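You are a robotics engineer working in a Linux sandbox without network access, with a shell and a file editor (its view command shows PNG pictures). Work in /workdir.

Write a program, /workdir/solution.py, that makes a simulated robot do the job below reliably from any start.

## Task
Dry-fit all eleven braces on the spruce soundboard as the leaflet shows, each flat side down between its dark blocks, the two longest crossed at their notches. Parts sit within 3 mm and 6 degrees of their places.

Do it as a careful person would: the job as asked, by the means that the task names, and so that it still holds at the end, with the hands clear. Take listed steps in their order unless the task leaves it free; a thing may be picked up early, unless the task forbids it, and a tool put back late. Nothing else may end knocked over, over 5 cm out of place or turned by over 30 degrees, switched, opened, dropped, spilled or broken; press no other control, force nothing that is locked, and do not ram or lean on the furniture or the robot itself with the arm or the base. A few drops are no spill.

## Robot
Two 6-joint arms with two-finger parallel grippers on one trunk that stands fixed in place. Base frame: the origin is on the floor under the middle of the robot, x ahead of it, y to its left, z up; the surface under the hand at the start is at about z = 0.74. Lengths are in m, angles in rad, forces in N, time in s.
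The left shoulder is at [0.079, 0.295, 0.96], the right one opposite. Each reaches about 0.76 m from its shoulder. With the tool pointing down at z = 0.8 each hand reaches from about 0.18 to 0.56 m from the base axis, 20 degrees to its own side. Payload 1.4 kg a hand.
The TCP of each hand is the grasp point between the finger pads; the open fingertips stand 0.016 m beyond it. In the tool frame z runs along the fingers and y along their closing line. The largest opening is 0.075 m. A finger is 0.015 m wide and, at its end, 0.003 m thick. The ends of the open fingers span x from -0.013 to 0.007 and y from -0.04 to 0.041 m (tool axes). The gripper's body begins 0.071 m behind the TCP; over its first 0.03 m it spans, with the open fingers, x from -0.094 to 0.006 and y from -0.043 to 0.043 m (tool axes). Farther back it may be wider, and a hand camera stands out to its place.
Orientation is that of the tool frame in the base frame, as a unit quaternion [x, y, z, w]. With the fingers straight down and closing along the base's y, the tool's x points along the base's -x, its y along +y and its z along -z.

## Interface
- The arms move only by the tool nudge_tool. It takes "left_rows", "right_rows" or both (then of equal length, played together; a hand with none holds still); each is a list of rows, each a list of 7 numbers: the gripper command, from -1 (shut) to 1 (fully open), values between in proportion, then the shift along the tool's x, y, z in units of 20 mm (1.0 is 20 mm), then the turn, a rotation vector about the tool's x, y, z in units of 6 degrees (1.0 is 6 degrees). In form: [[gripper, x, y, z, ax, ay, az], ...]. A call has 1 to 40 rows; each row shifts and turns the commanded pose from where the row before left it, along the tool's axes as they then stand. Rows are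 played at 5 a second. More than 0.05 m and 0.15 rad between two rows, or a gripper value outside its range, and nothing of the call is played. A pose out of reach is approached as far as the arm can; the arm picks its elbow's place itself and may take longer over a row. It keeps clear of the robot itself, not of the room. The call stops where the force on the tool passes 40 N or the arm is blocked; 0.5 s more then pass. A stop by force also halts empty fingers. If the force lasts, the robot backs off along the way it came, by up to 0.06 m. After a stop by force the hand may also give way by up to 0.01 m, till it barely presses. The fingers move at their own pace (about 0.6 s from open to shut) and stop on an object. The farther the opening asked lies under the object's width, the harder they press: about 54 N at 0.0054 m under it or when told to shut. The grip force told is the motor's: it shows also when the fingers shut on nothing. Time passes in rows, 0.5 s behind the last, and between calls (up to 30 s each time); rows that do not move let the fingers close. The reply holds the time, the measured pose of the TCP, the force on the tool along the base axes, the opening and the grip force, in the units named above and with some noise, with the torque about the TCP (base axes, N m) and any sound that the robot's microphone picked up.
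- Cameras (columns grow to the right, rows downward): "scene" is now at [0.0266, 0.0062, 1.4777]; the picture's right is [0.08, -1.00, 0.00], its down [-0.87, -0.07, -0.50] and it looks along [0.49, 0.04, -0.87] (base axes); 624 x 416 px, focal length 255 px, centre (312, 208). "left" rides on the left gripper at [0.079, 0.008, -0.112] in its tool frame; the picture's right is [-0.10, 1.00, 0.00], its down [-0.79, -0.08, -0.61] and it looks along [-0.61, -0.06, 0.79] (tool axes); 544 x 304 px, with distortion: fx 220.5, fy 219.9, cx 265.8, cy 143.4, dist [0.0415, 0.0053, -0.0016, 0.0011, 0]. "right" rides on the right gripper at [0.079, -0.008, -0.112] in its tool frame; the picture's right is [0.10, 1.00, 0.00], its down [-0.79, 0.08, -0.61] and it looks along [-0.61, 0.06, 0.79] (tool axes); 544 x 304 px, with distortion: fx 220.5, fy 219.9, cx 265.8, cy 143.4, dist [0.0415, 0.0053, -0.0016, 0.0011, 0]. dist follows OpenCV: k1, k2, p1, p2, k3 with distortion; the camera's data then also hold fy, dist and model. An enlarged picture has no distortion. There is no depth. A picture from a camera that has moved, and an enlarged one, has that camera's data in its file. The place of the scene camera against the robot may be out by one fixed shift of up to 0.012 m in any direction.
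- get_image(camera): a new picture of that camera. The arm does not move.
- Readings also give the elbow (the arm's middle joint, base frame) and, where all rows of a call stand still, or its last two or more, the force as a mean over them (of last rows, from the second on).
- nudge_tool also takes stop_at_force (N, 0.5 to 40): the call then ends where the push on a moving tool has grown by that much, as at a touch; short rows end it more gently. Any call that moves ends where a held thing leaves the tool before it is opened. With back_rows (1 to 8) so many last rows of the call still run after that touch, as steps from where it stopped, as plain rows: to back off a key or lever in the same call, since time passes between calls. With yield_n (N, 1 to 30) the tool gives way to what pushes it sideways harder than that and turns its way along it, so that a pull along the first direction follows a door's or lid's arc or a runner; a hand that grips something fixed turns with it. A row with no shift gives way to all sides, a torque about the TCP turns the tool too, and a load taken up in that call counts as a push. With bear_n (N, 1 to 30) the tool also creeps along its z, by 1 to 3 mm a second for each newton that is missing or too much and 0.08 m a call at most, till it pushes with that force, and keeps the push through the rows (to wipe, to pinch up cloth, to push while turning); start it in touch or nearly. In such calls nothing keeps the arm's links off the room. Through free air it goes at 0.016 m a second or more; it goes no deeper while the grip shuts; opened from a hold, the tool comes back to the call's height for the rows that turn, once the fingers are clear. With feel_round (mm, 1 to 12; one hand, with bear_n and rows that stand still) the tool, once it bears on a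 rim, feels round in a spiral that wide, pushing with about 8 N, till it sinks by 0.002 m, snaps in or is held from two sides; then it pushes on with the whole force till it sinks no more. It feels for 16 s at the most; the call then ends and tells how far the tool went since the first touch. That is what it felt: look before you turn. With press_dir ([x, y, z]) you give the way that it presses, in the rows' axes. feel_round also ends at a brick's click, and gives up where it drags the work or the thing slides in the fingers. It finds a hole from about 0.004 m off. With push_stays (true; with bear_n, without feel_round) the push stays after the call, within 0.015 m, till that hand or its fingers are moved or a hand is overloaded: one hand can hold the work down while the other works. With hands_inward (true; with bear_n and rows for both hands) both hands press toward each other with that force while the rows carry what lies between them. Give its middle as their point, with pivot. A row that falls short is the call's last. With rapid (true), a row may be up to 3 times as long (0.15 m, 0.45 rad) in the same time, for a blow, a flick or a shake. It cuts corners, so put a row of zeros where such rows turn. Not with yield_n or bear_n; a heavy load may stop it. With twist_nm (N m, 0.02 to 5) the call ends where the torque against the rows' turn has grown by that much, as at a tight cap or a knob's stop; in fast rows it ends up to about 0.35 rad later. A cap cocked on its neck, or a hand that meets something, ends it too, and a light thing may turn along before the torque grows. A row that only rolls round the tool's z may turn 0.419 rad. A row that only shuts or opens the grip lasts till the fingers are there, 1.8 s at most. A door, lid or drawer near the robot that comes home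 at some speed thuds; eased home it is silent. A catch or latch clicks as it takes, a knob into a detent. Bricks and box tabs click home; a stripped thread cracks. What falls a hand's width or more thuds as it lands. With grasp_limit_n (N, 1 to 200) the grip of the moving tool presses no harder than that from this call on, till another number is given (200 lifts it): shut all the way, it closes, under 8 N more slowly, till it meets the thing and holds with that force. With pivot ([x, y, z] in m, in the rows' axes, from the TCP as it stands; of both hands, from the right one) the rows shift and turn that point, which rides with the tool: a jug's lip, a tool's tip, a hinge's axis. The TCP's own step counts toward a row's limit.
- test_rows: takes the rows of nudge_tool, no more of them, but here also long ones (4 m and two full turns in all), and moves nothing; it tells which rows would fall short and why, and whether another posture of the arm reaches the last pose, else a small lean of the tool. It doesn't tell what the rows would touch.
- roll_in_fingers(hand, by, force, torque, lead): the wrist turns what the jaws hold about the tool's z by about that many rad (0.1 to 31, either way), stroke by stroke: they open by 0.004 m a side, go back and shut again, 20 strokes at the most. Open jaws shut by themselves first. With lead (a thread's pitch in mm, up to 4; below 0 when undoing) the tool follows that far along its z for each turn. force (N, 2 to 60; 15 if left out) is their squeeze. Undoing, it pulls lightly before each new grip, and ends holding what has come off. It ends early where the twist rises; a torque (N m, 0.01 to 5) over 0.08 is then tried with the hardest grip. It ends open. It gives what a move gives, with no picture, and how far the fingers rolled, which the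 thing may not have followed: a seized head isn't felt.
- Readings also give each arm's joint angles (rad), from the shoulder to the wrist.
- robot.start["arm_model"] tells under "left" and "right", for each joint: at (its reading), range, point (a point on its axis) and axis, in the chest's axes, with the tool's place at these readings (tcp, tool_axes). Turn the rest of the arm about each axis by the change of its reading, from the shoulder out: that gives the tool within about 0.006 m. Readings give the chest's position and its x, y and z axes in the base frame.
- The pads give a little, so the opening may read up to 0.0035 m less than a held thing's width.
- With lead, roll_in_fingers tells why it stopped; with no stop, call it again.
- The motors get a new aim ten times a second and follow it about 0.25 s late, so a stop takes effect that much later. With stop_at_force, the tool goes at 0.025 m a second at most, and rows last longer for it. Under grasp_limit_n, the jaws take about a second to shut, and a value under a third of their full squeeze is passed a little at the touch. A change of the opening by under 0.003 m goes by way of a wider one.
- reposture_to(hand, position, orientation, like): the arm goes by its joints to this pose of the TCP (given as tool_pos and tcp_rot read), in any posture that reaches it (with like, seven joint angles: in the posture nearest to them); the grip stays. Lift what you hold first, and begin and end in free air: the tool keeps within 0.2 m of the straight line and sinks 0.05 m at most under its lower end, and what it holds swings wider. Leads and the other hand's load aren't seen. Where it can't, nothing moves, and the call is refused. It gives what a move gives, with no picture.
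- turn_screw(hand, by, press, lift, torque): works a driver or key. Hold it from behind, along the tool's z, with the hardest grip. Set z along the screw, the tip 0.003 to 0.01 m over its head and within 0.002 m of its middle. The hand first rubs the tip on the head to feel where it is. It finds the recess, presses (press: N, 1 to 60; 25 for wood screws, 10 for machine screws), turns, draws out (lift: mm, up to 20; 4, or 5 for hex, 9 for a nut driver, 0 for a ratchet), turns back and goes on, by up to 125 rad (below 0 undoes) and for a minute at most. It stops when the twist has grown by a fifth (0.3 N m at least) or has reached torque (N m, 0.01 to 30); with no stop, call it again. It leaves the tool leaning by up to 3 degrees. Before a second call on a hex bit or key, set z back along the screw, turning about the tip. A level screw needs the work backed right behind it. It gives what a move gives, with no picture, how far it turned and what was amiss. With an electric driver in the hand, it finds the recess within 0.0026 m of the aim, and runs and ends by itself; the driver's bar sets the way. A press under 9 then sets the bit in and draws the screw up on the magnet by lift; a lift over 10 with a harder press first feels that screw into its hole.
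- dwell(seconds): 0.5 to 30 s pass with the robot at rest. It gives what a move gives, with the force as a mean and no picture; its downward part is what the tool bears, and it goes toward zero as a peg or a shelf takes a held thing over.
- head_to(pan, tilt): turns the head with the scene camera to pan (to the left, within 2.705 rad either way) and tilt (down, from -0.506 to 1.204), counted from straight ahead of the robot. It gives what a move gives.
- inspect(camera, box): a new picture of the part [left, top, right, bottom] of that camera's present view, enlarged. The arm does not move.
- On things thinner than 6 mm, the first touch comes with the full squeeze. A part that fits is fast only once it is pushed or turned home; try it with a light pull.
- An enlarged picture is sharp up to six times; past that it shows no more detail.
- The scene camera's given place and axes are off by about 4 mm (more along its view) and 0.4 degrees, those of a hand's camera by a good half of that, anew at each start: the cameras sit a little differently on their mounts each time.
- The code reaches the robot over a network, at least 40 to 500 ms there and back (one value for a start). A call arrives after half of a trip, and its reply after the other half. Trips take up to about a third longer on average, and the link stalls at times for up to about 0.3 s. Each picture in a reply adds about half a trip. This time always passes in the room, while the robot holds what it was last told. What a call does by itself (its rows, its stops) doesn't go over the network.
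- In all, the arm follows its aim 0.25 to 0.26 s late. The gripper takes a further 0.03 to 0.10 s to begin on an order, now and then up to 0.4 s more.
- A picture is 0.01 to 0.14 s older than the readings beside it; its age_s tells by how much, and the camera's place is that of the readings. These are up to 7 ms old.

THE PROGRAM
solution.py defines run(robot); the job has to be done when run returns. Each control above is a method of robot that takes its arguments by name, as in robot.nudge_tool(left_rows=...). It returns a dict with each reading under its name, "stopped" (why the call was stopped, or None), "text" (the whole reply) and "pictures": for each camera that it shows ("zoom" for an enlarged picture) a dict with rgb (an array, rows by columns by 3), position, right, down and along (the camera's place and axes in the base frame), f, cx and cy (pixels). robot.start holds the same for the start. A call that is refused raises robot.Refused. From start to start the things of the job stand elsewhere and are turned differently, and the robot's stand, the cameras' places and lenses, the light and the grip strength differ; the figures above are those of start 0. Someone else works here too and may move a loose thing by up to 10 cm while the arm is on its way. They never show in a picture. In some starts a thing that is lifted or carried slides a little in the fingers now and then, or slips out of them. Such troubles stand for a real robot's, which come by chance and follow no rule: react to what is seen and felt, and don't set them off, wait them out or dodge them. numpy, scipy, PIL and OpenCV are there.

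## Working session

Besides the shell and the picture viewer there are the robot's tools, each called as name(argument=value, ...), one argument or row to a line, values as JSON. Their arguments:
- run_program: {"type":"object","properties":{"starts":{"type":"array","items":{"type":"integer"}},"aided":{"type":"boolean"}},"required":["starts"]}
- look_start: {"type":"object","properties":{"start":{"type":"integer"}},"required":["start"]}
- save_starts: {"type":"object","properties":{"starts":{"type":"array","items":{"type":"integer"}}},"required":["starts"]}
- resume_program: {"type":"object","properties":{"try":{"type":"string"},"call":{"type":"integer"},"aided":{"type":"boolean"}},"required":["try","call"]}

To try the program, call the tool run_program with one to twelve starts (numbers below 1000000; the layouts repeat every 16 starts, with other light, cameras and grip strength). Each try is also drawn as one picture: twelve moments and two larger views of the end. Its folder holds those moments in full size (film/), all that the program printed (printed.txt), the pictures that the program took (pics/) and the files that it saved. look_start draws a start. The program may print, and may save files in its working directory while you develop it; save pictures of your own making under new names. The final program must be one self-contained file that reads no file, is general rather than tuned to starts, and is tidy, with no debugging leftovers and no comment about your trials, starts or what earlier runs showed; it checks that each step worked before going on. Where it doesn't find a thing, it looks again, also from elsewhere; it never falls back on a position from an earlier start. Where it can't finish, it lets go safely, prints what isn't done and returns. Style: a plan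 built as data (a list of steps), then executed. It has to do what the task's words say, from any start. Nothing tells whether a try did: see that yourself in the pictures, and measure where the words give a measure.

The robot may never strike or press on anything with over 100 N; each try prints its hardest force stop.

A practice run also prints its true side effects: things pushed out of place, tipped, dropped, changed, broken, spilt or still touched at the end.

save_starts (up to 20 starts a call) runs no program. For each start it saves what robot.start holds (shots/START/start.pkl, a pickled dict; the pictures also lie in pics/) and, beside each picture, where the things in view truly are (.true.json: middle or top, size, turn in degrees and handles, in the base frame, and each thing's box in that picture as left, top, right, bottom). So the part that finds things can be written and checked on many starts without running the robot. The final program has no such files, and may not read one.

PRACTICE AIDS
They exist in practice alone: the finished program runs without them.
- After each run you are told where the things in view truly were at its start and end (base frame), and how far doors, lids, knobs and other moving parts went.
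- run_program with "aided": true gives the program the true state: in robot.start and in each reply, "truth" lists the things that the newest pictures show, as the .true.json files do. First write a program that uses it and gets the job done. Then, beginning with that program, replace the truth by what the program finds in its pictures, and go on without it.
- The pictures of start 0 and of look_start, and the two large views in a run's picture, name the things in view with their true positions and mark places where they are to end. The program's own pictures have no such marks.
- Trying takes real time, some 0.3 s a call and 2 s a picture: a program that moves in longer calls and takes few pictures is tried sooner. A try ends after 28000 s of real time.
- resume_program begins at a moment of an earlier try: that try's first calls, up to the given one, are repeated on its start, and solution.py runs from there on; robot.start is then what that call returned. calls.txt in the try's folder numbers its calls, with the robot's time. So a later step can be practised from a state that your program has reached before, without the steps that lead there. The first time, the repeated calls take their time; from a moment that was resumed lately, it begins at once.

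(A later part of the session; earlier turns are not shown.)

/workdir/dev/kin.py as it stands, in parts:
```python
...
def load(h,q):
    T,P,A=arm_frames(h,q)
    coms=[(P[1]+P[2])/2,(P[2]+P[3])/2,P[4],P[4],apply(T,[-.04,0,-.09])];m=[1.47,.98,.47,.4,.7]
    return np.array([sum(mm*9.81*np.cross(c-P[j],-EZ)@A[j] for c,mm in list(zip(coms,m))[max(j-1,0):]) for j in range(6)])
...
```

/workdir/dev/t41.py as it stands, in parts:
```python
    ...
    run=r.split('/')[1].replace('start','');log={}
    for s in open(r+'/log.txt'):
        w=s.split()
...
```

View /workdir/dev/a.png

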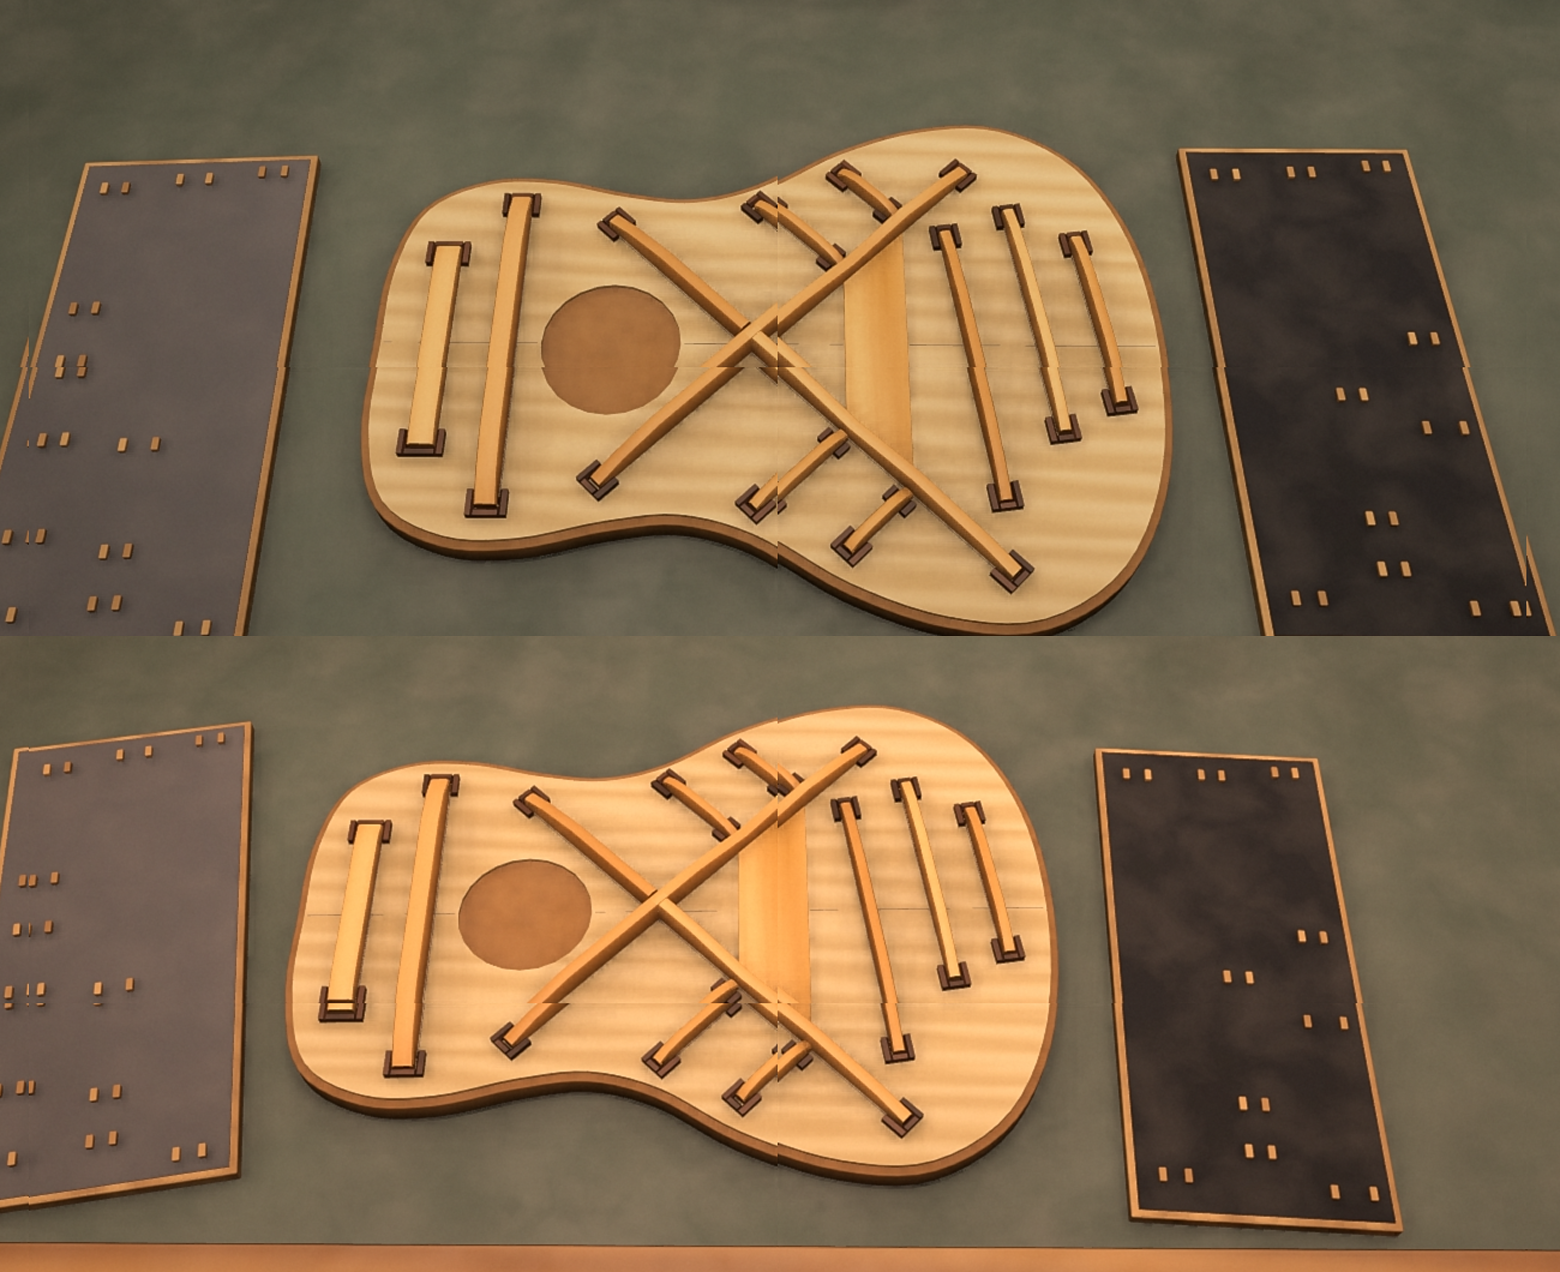

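View /workdir/runs/036_start234/film.png

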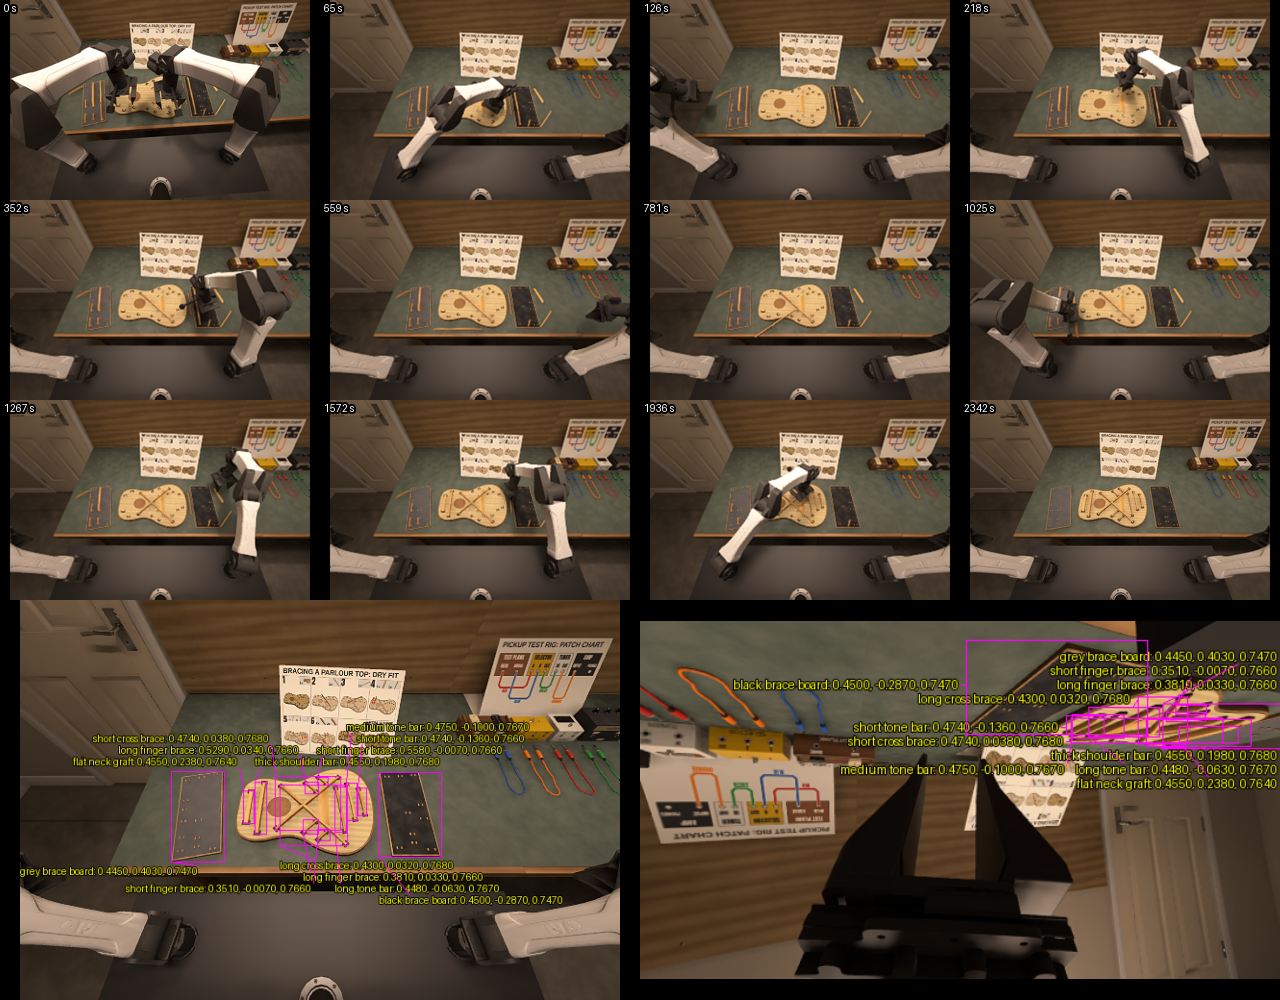

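```bash
cd /workdir && cat > dev/when.py <<'EOF'
import sys,glob,cv2,json,os,numpy as np
r=sys.argv[1].replace('_','_start')
num=lambda f:int(os.path.basename(f).split('_')[0])
fs=sorted(glob.glob('runs/%s/pics/*_zoom.png'%r),key=num)
calls=[l.split() for l in open('runs/%s/calls.txt'%r)];calls=[l for l in calls if len(l)>3 and l[3]=='inspect']
print(len(fs),len(calls))
J=[json.load(open(f[:-4]+'.json')) for f in fs]
ref=J[-6];first=None
for f,j,c in zip(fs,J,calls):
    if abs(j['cx']-ref['cx'])<3 and abs(j['cy']-ref['cy'])<3 and abs(j['f']-ref['f'])<3:
        im=cv2.imread(f).astype('f4');row=im[370:390,:,2].mean(0);x=np.argmax((row>200)&(np.roll(row,-15)>200)&(np.arange(624)>150))
        print(os.path.basename(f),c[:2],x,round(j['cx'],1))
EOF
python3 dev/when.py 036_231
```

```text
420 420
013_zoom.png ['11', '18.7'] 232 620.2
078_zoom.png ['60', '133.1'] 232 620.2
140_zoom.png ['111', '260.9'] 232 620.2
202_zoom.png ['167', '374.9'] 232 620.2
249_zoom.png ['209', '492.2'] 232 620.2
313_zoom.png ['269', '624.8'] 232 620.2
345_zoom.png ['299', '691.8'] 222 620.2
385_zoom.png ['337', '779.1'] 222 620.2
445_zoom.png ['394', '898.8'] 222 620.2
503_zoom.png ['450', '1009.6'] 222 620.2
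577_zoom.png ['521', '1179.5'] 222 620.2
637_zoom.png ['579', '1293.1'] 222 620.2
679_zoom.png ['620', '1399.6'] 222 620.2
702_zoom.png ['642', '1440.5'] 222 620.2
759_zoom.png ['698', '1550.2'] 222 620.2
797_zoom.png ['735', '1640.6'] 222 620.2
856_zoom.png ['792', '1758.4'] 222 620.2
937_zoom.png ['871', '1953.4'] 222 620.2
996_zoom.png ['929', '2071.7'] 222 620.2
1035_zoom.png ['968', '2159.7'] 222 620.2
1096_zoom.png ['1027', '2278.0'] 222 620.2
1150_zoom.png ['1081', '2382.4'] 222 620.2
```

```bash
cd /workdir && sed -n '274,296p' runs/036_start231/calls.txt | tr '\n' ';'; ls runs/036_start231/pics | grep png | awk -F_ '$1>=311 && $1<=352' | tr '\n' ' '; python3 - <<'EOF'
import cv2,numpy as np
def mos(a):
    ims=[cv2.imread('runs/036_start231/pics/%03d_zoom.png'%i) for i in range(a,a+8)]
    return np.vstack([np.hstack(ims[0::2]),np.hstack(ims[1::2])])[110:680,700:2150]
cv2.imwrite('dev/a.png',np.vstack([mos(311),mos(343)]))
EOF
```

```text
274 627.4 s inspect;275 629.5 s inspect;276 637.4 s nudge_tool;277 637.7 s inspect;278 639.2 s dwell;279 645.1 s nudge_tool;280 648.5 s dwell;281 648.8 s inspect;282 650.3 s dwell;283 655.6 s nudge_tool;284 659.7 s nudge_tool;285 661.3 s nudge_tool;286 663.6 s nudge_tool;287 665.8 s nudge_tool;288 668.9 s nudge_tool;289 671.3 s nudge_tool;290 676.8 s nudge_tool;291 677.9 s nudge_tool;292 678.9 s reposture_to;293 680.0 s nudge_tool;294 681.0 s reposture_to;295 689.2 s nudge_tool;296 690.4 s reposture_to;311_zoom.png 312_zoom.png 313_zoom.png 314_zoom.png 315_zoom.png 316_zoom.png 317_zoom.png 318_zoom.png 319_zoom.png 322_zoom.png 326_zoom.png 343_zoom.png 344_zoom.png 345_zoom.png 346_zoom.png 347_zoom.png 348_zoom.png 349_zoom.png 350_zoom.png 351_zoom.png 
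```

View /workdir/dev/a.png

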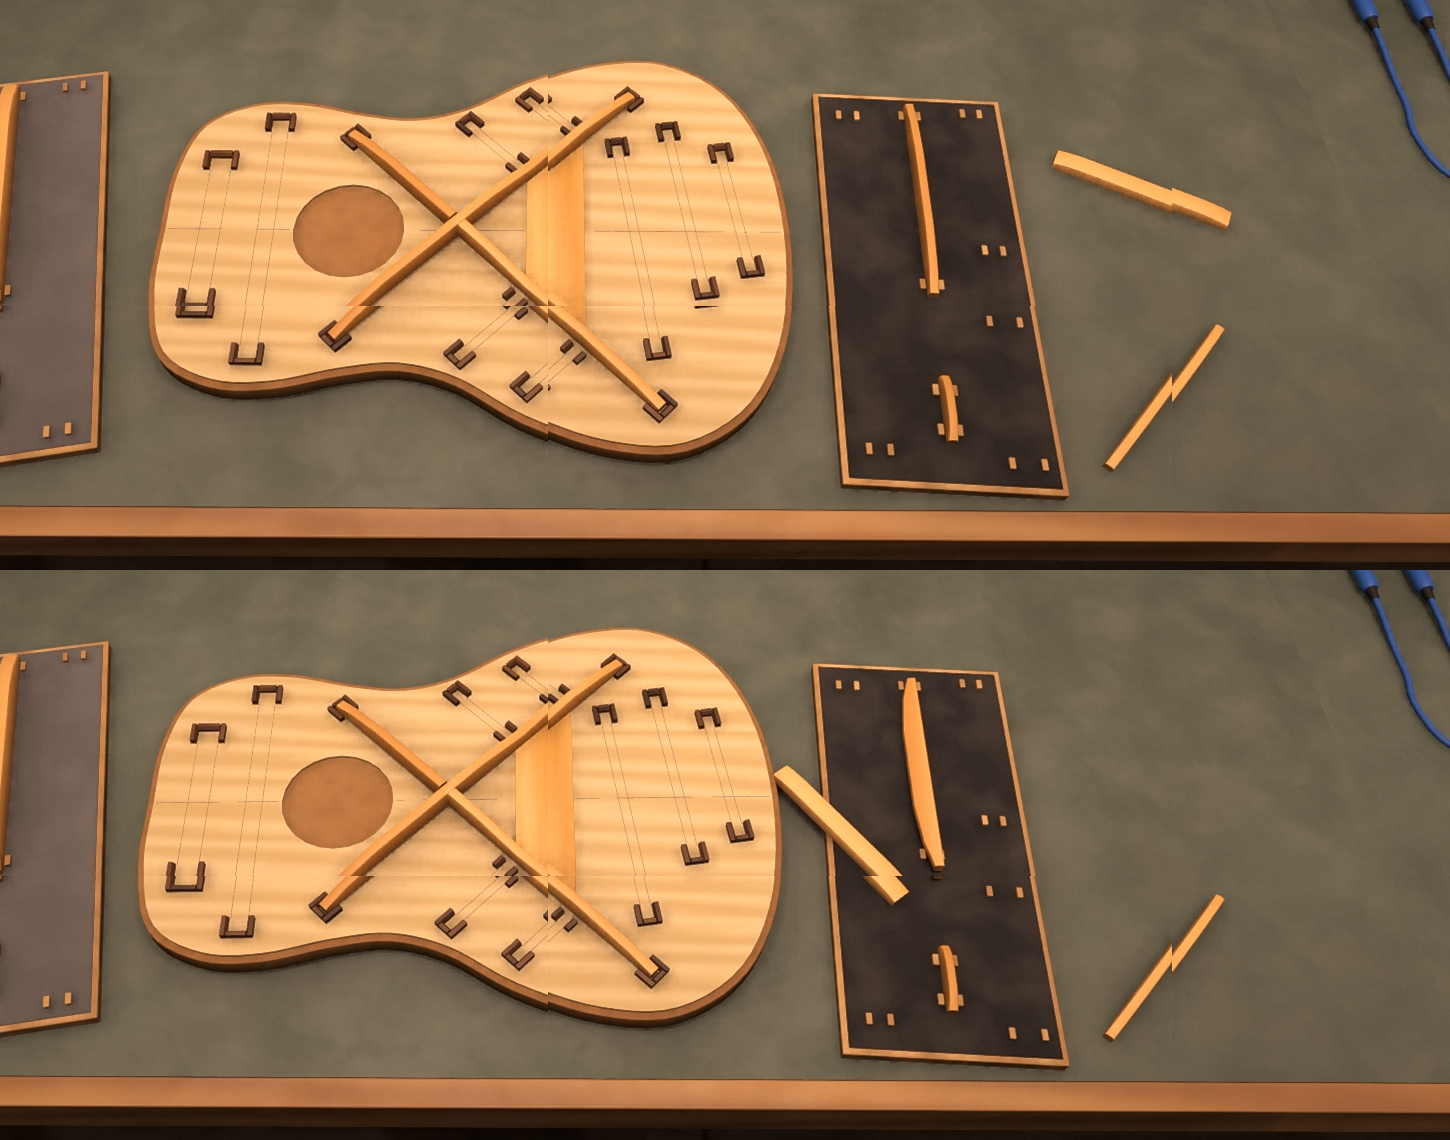

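```bash
cd /workdir && cp solution.py /tmp/solution_036.py && cp -r src /tmp/src_036 && cat > solution.py <<'EOF'
import numpy as np, cv2
def run(robot):
    print(*[robot.start['right_' + k] for k in ('tool_pos', 'tcp_rot', 'finger_gap', 'grasp_force')])
    ims = [robot.get_image(camera='right')['pictures']['right']['rgb'], robot.inspect(camera='scene', box=[360, 120, 570, 260])['pictures']['zoom']['rgb'],
           robot.get_image(camera='left')['pictures']['left']['rgb'], robot.inspect(camera='left', box=[0, 40, 150, 124])['pictures']['zoom']['rgb']]
    ims = [cv2.resize(np.asarray(i, 'u1'), (700, 420)) for i in ims]
    cv2.imwrite('pair.png', np.vstack([np.hstack(ims[:2]), np.hstack(ims[2:])])[..., ::-1])
EOF
cat > dev/bycall.py <<'EOF'
import sys,glob,cv2,os,numpy as np
r=sys.argv[1].replace('_','_start')
num=lambda f:int(os.path.basename(f).split('_')[0])
fs=sorted(glob.glob('runs/%s/pics/*_zoom.png'%r),key=num)
calls=[int(l.split()[0]) for l in open('runs/%s/calls.txt'%r) if l.split()[-1]=='inspect']
rows=[]
for c in map(int,sys.argv[2:]):
    pick=[f for f,k in zip(fs,calls) if k<=c][-4:]
    rows.append(np.hstack([cv2.resize(cv2.imread(f),(420,260),interpolation=cv2.INTER_AREA) for f in pick]))
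cv2.imwrite('dev/a.png',np.vstack(rows))
EOF
python3 dev/bycall.py 036_234 192 245 315 384
```

```text
(no output)
```

resume_program(
  try="036_start231",
  call=289,
)

```text
start 231: the program ran to its end; ended at 674 s after 4 calls; force stops 0; side effects: br graft is still touched; picture: runs/037_start231/film.png
truly, at the start (base frame, m): long cross brace middle [0.5, 0.342, 0.758], turned 10.0 degrees; thick shoulder bar middle [0.543, 0.399, 0.758], turned 10.0 degrees; short finger brace middle [0.378, 0.37, 0.756], turned 10.0 degrees; short tone bar middle [0.647, 0.491, 0.746], turned -57.0 degrees; long finger brace middle [0.488, 0.415, 0.753], turned 22.0 degrees; long finger brace middle [0.373, 0.418, 0.756], turned 10.0 degrees; short cross brace middle [0.483, -0.225, 0.758], turned -3.0 degrees; long tone bar middle [0.542, -0.276, 0.757], turned -3.0 degrees; short finger brace middle [0.375, -0.268, 0.756], turned -3.0 degrees; medium tone bar middle [0.391, -0.419, 0.747], turned 137.0 degrees; flat neck graft middle [0.556, -0.444, 0.744], turned 63.0 degrees; grey brace board middle [0.492, 0.39, 0.747], turned -80.0 degrees; black brace board middle [0.48, -0.273, 0.747], turned -93.0 degrees
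truly, at the end (base frame, m): long cross brace middle [0.48, 0.034, 0.768], turned -135.0 degrees; thick shoulder bar middle [0.543, 0.399, 0.758], turned 10.0 degrees; short finger brace middle [0.378, 0.37, 0.756], turned 10.0 degrees; short tone bar middle [0.647, 0.491, 0.746], turned -57.0 degrees; long finger brace middle [0.488, 0.415, 0.753], turned 22.0 degrees; long finger brace middle [0.373, 0.418, 0.756], turned 10.0 degrees; short cross brace middle [0.524, 0.039, 0.768], turned -45.0 degrees; long tone bar middle [0.542, -0.276, 0.757], turned -3.0 degrees; short finger brace middle [0.375, -0.268, 0.756], turned -3.0 degrees; medium tone bar middle [0.391, -0.419, 0.747], turned 137.0 degrees; flat neck graft middle [0.54, -0.435, 0.804], turned 63.0 degrees; black brace board middle [0.48, -0.273, 0.747], turned -93.0 degrees; blue patch lead middle [0.638, -0.699, 0.743]; blue jack plug middle [0.76, -0.677, 0.747], turned 90.0 degrees; blue jack plug middle [0.76, -0.723, 0.747], turned 90.0 degrees; grey brace board middle [0.492, 0.39, 0.747], turned -80.0 degrees
[0.5535, -0.4438, 0.8212] [-0.454, 0.827, 0.218, 0.25] 0.014 22.7
```

```bash
cd /workdir && cp /tmp/solution_036.py solution.py && ls runs | tail -1
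```

```text
037_start231
```

View /workdir/dev/a.png

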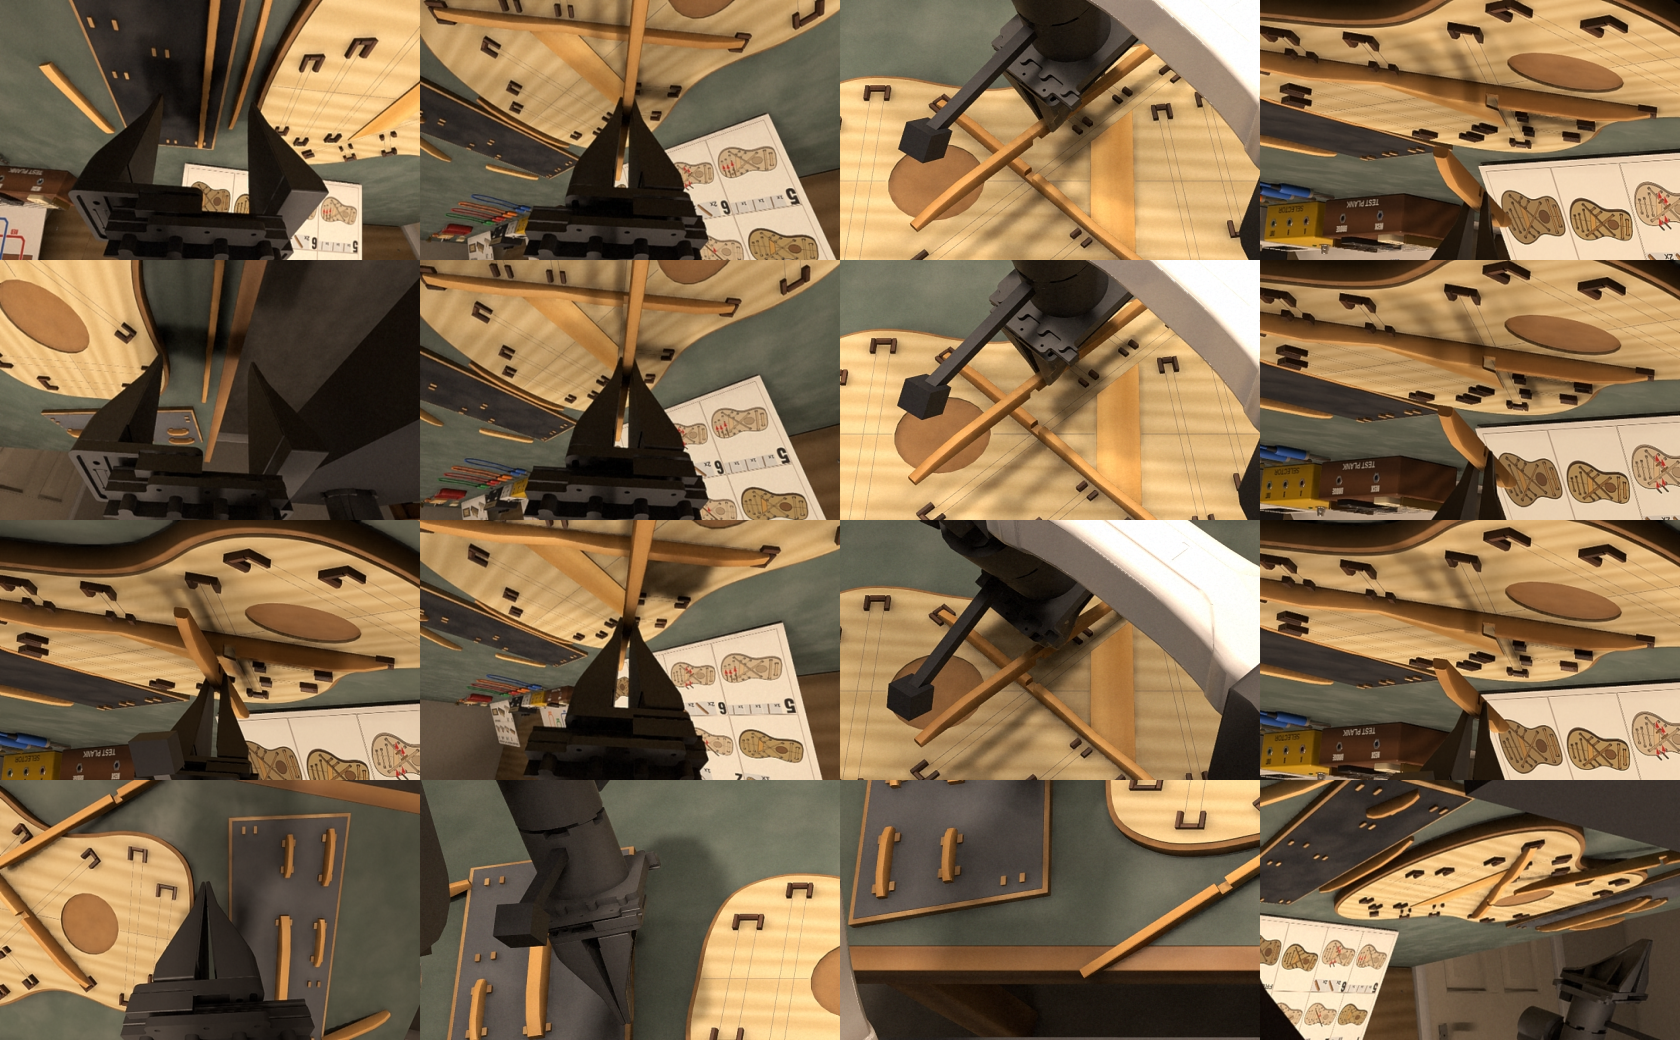

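```bash
cd /workdir && cmp solution.py runs/036_start231/solution.py && echo "solution.py is the tested version"; grep -B3 "needs a new grip" runs/0{24,26,31}_start*/log.txt | sed 's/runs\///; s/\/log.txt//' | cut -c1-200 | head -70
```

```text
solution.py is the tested version
024_start20- 782 1514 == INSERT
024_start20- 788 1523   inhand 91%379,88%252,89%317 14/27 7/10 8/8 0.43 slid [ 1.2  0.1  0.1  0.3  0.4] ends [  1.1   1.9   1.7  50.9  51.5] 
024_start20- 794 1531   inhand 87%284,87%211,88%320 17/29 14/15 5/13 0.43 slid [-2.5  0.3  0.2 -2.4  2.5] ends [-2.8 -0.3 -0.3 18.7 23.5] 
024_start20: 794 1531 SETBACK the short finger brace needs a new grip
--
024_start29- 654 1286 == INSERT
024_start29- 660 1294   inhand 96%192,97%245,82%353 20/29 14/30 45/61 0.47 slid [-0.5  0.4  0.4 -0.8 -0.4] ends [-1.9 -1.8 -2.1 51.1 50.6] 
024_start29- 666 1302 UNSURE 91%173,95%200,81%330 12/29 23/29 34/39 0.56 slid [-0.  0. -0.  0. -0.] ends [ 1.5 -1.2 -1.2 15.7 16.1] 
024_start29: 666 1302 SETBACK the long finger brace needs a new grip
--
024_start42- 178  355   close: off [ 0.4  0.  -0.8] gap 7.0 of 8.0 F 42.5
024_start42- 180  361 == INSERT
024_start42- 188  373   inhand w,98%434,96%256,93%654 54/59 131/135 185/188 0.73 slid [ 0.5  0.6 -0.8  0.8  0.8] ends [-0.6  9.1  8.1 77.7 79.5] 
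024_start42: 188  373 SETBACK the short cross brace needs a new grip
--
024_start67- 932 2071 == INSERT
024_start67- 938 2082   inhand 91%360,85%332,87%323 26/27 28/28 0/0 0.60 slid [ 0.4  0.6  0.5 -0.5 -0.4] ends [  3.5   4.2   5.   49.6  50.2] 
024_start67- 944 2092   inhand 90%255,86%217,87%323 23/27 30/30 3/6 0.56 slid [-0.6 -0.1 -0.1  0.8  0.7] ends [-2.6 -1.4 -1.4 20.2 19.8] 
024_start67: 944 2092 SETBACK the short finger brace needs a new grip
--
024_start67- 988 2191   close: off [-1.  -0.4  1.5] gap 5.7 of 6.0 F 26.3
024_start67- 990 2196 == INSERT
024_start67- 997 2212   inhand 87%396,87%321,83%336 20/24 26/26 20/21 0.66 slid [-0.  -0.  -0.1  0.7  0.7] ends [ 5.5 -1.9 -1.  52.3 52.8] 
024_start67: 997 2212 SETBACK the short finger brace needs a new grip
--
026_start43- 638 1436 == INSERT
026_start43- 644 1446   inhand 99%199,96%249,74%393 21/29 34/47 53/60 0.63 slid [ 0.2  0.5  0.5 -0.   0.1] ends [-4.4 -4.4 -3.1 55.8 54.7] 
026_start43- 650 1456 UNSURE 93%182,93%216,75%365 12/29 33/44 39/48 0.57 slid [-0.  0. -0. -0.  0.] ends [ 1.1 -0.8 -0.9 18.9 19.4] 
026_start43: 650 1456 SETBACK the long finger brace needs a new grip
--
031_start58- 179  340   close: off [ 0.4 -1.2  0.6] gap 7.2 of 8.0 F 29.8
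031_start58- 181  345 == INSERT
031_start58- 188  358   inhand 98%463,97%226,94%638 59/60 133/139 186/194 0.80 slid [ 0.1 -0.2  0.6  1.1  1. ] ends [-1.2 10.9 12.5 68.5 71.3] 
031_start58: 188  358 SETBACK the short cross brace needs a new grip
--
031_start83- 258  562   close: off [ 0.1 -0.5 -0.1] gap 7.4 of 8.0 F 26.3
031_start83- 260  567 == INSERT
031_start83- 266  577   inhand 96%447,99%460,95%703 54/69 226/247 240/261 0.79 slid [-0.9 -1.1  0.3  0.4 -0. ] ends [-0.7  8.2  3.7 60.4 65. ] 
031_start83: 266  577 SETBACK the short cross brace needs a new grip
```

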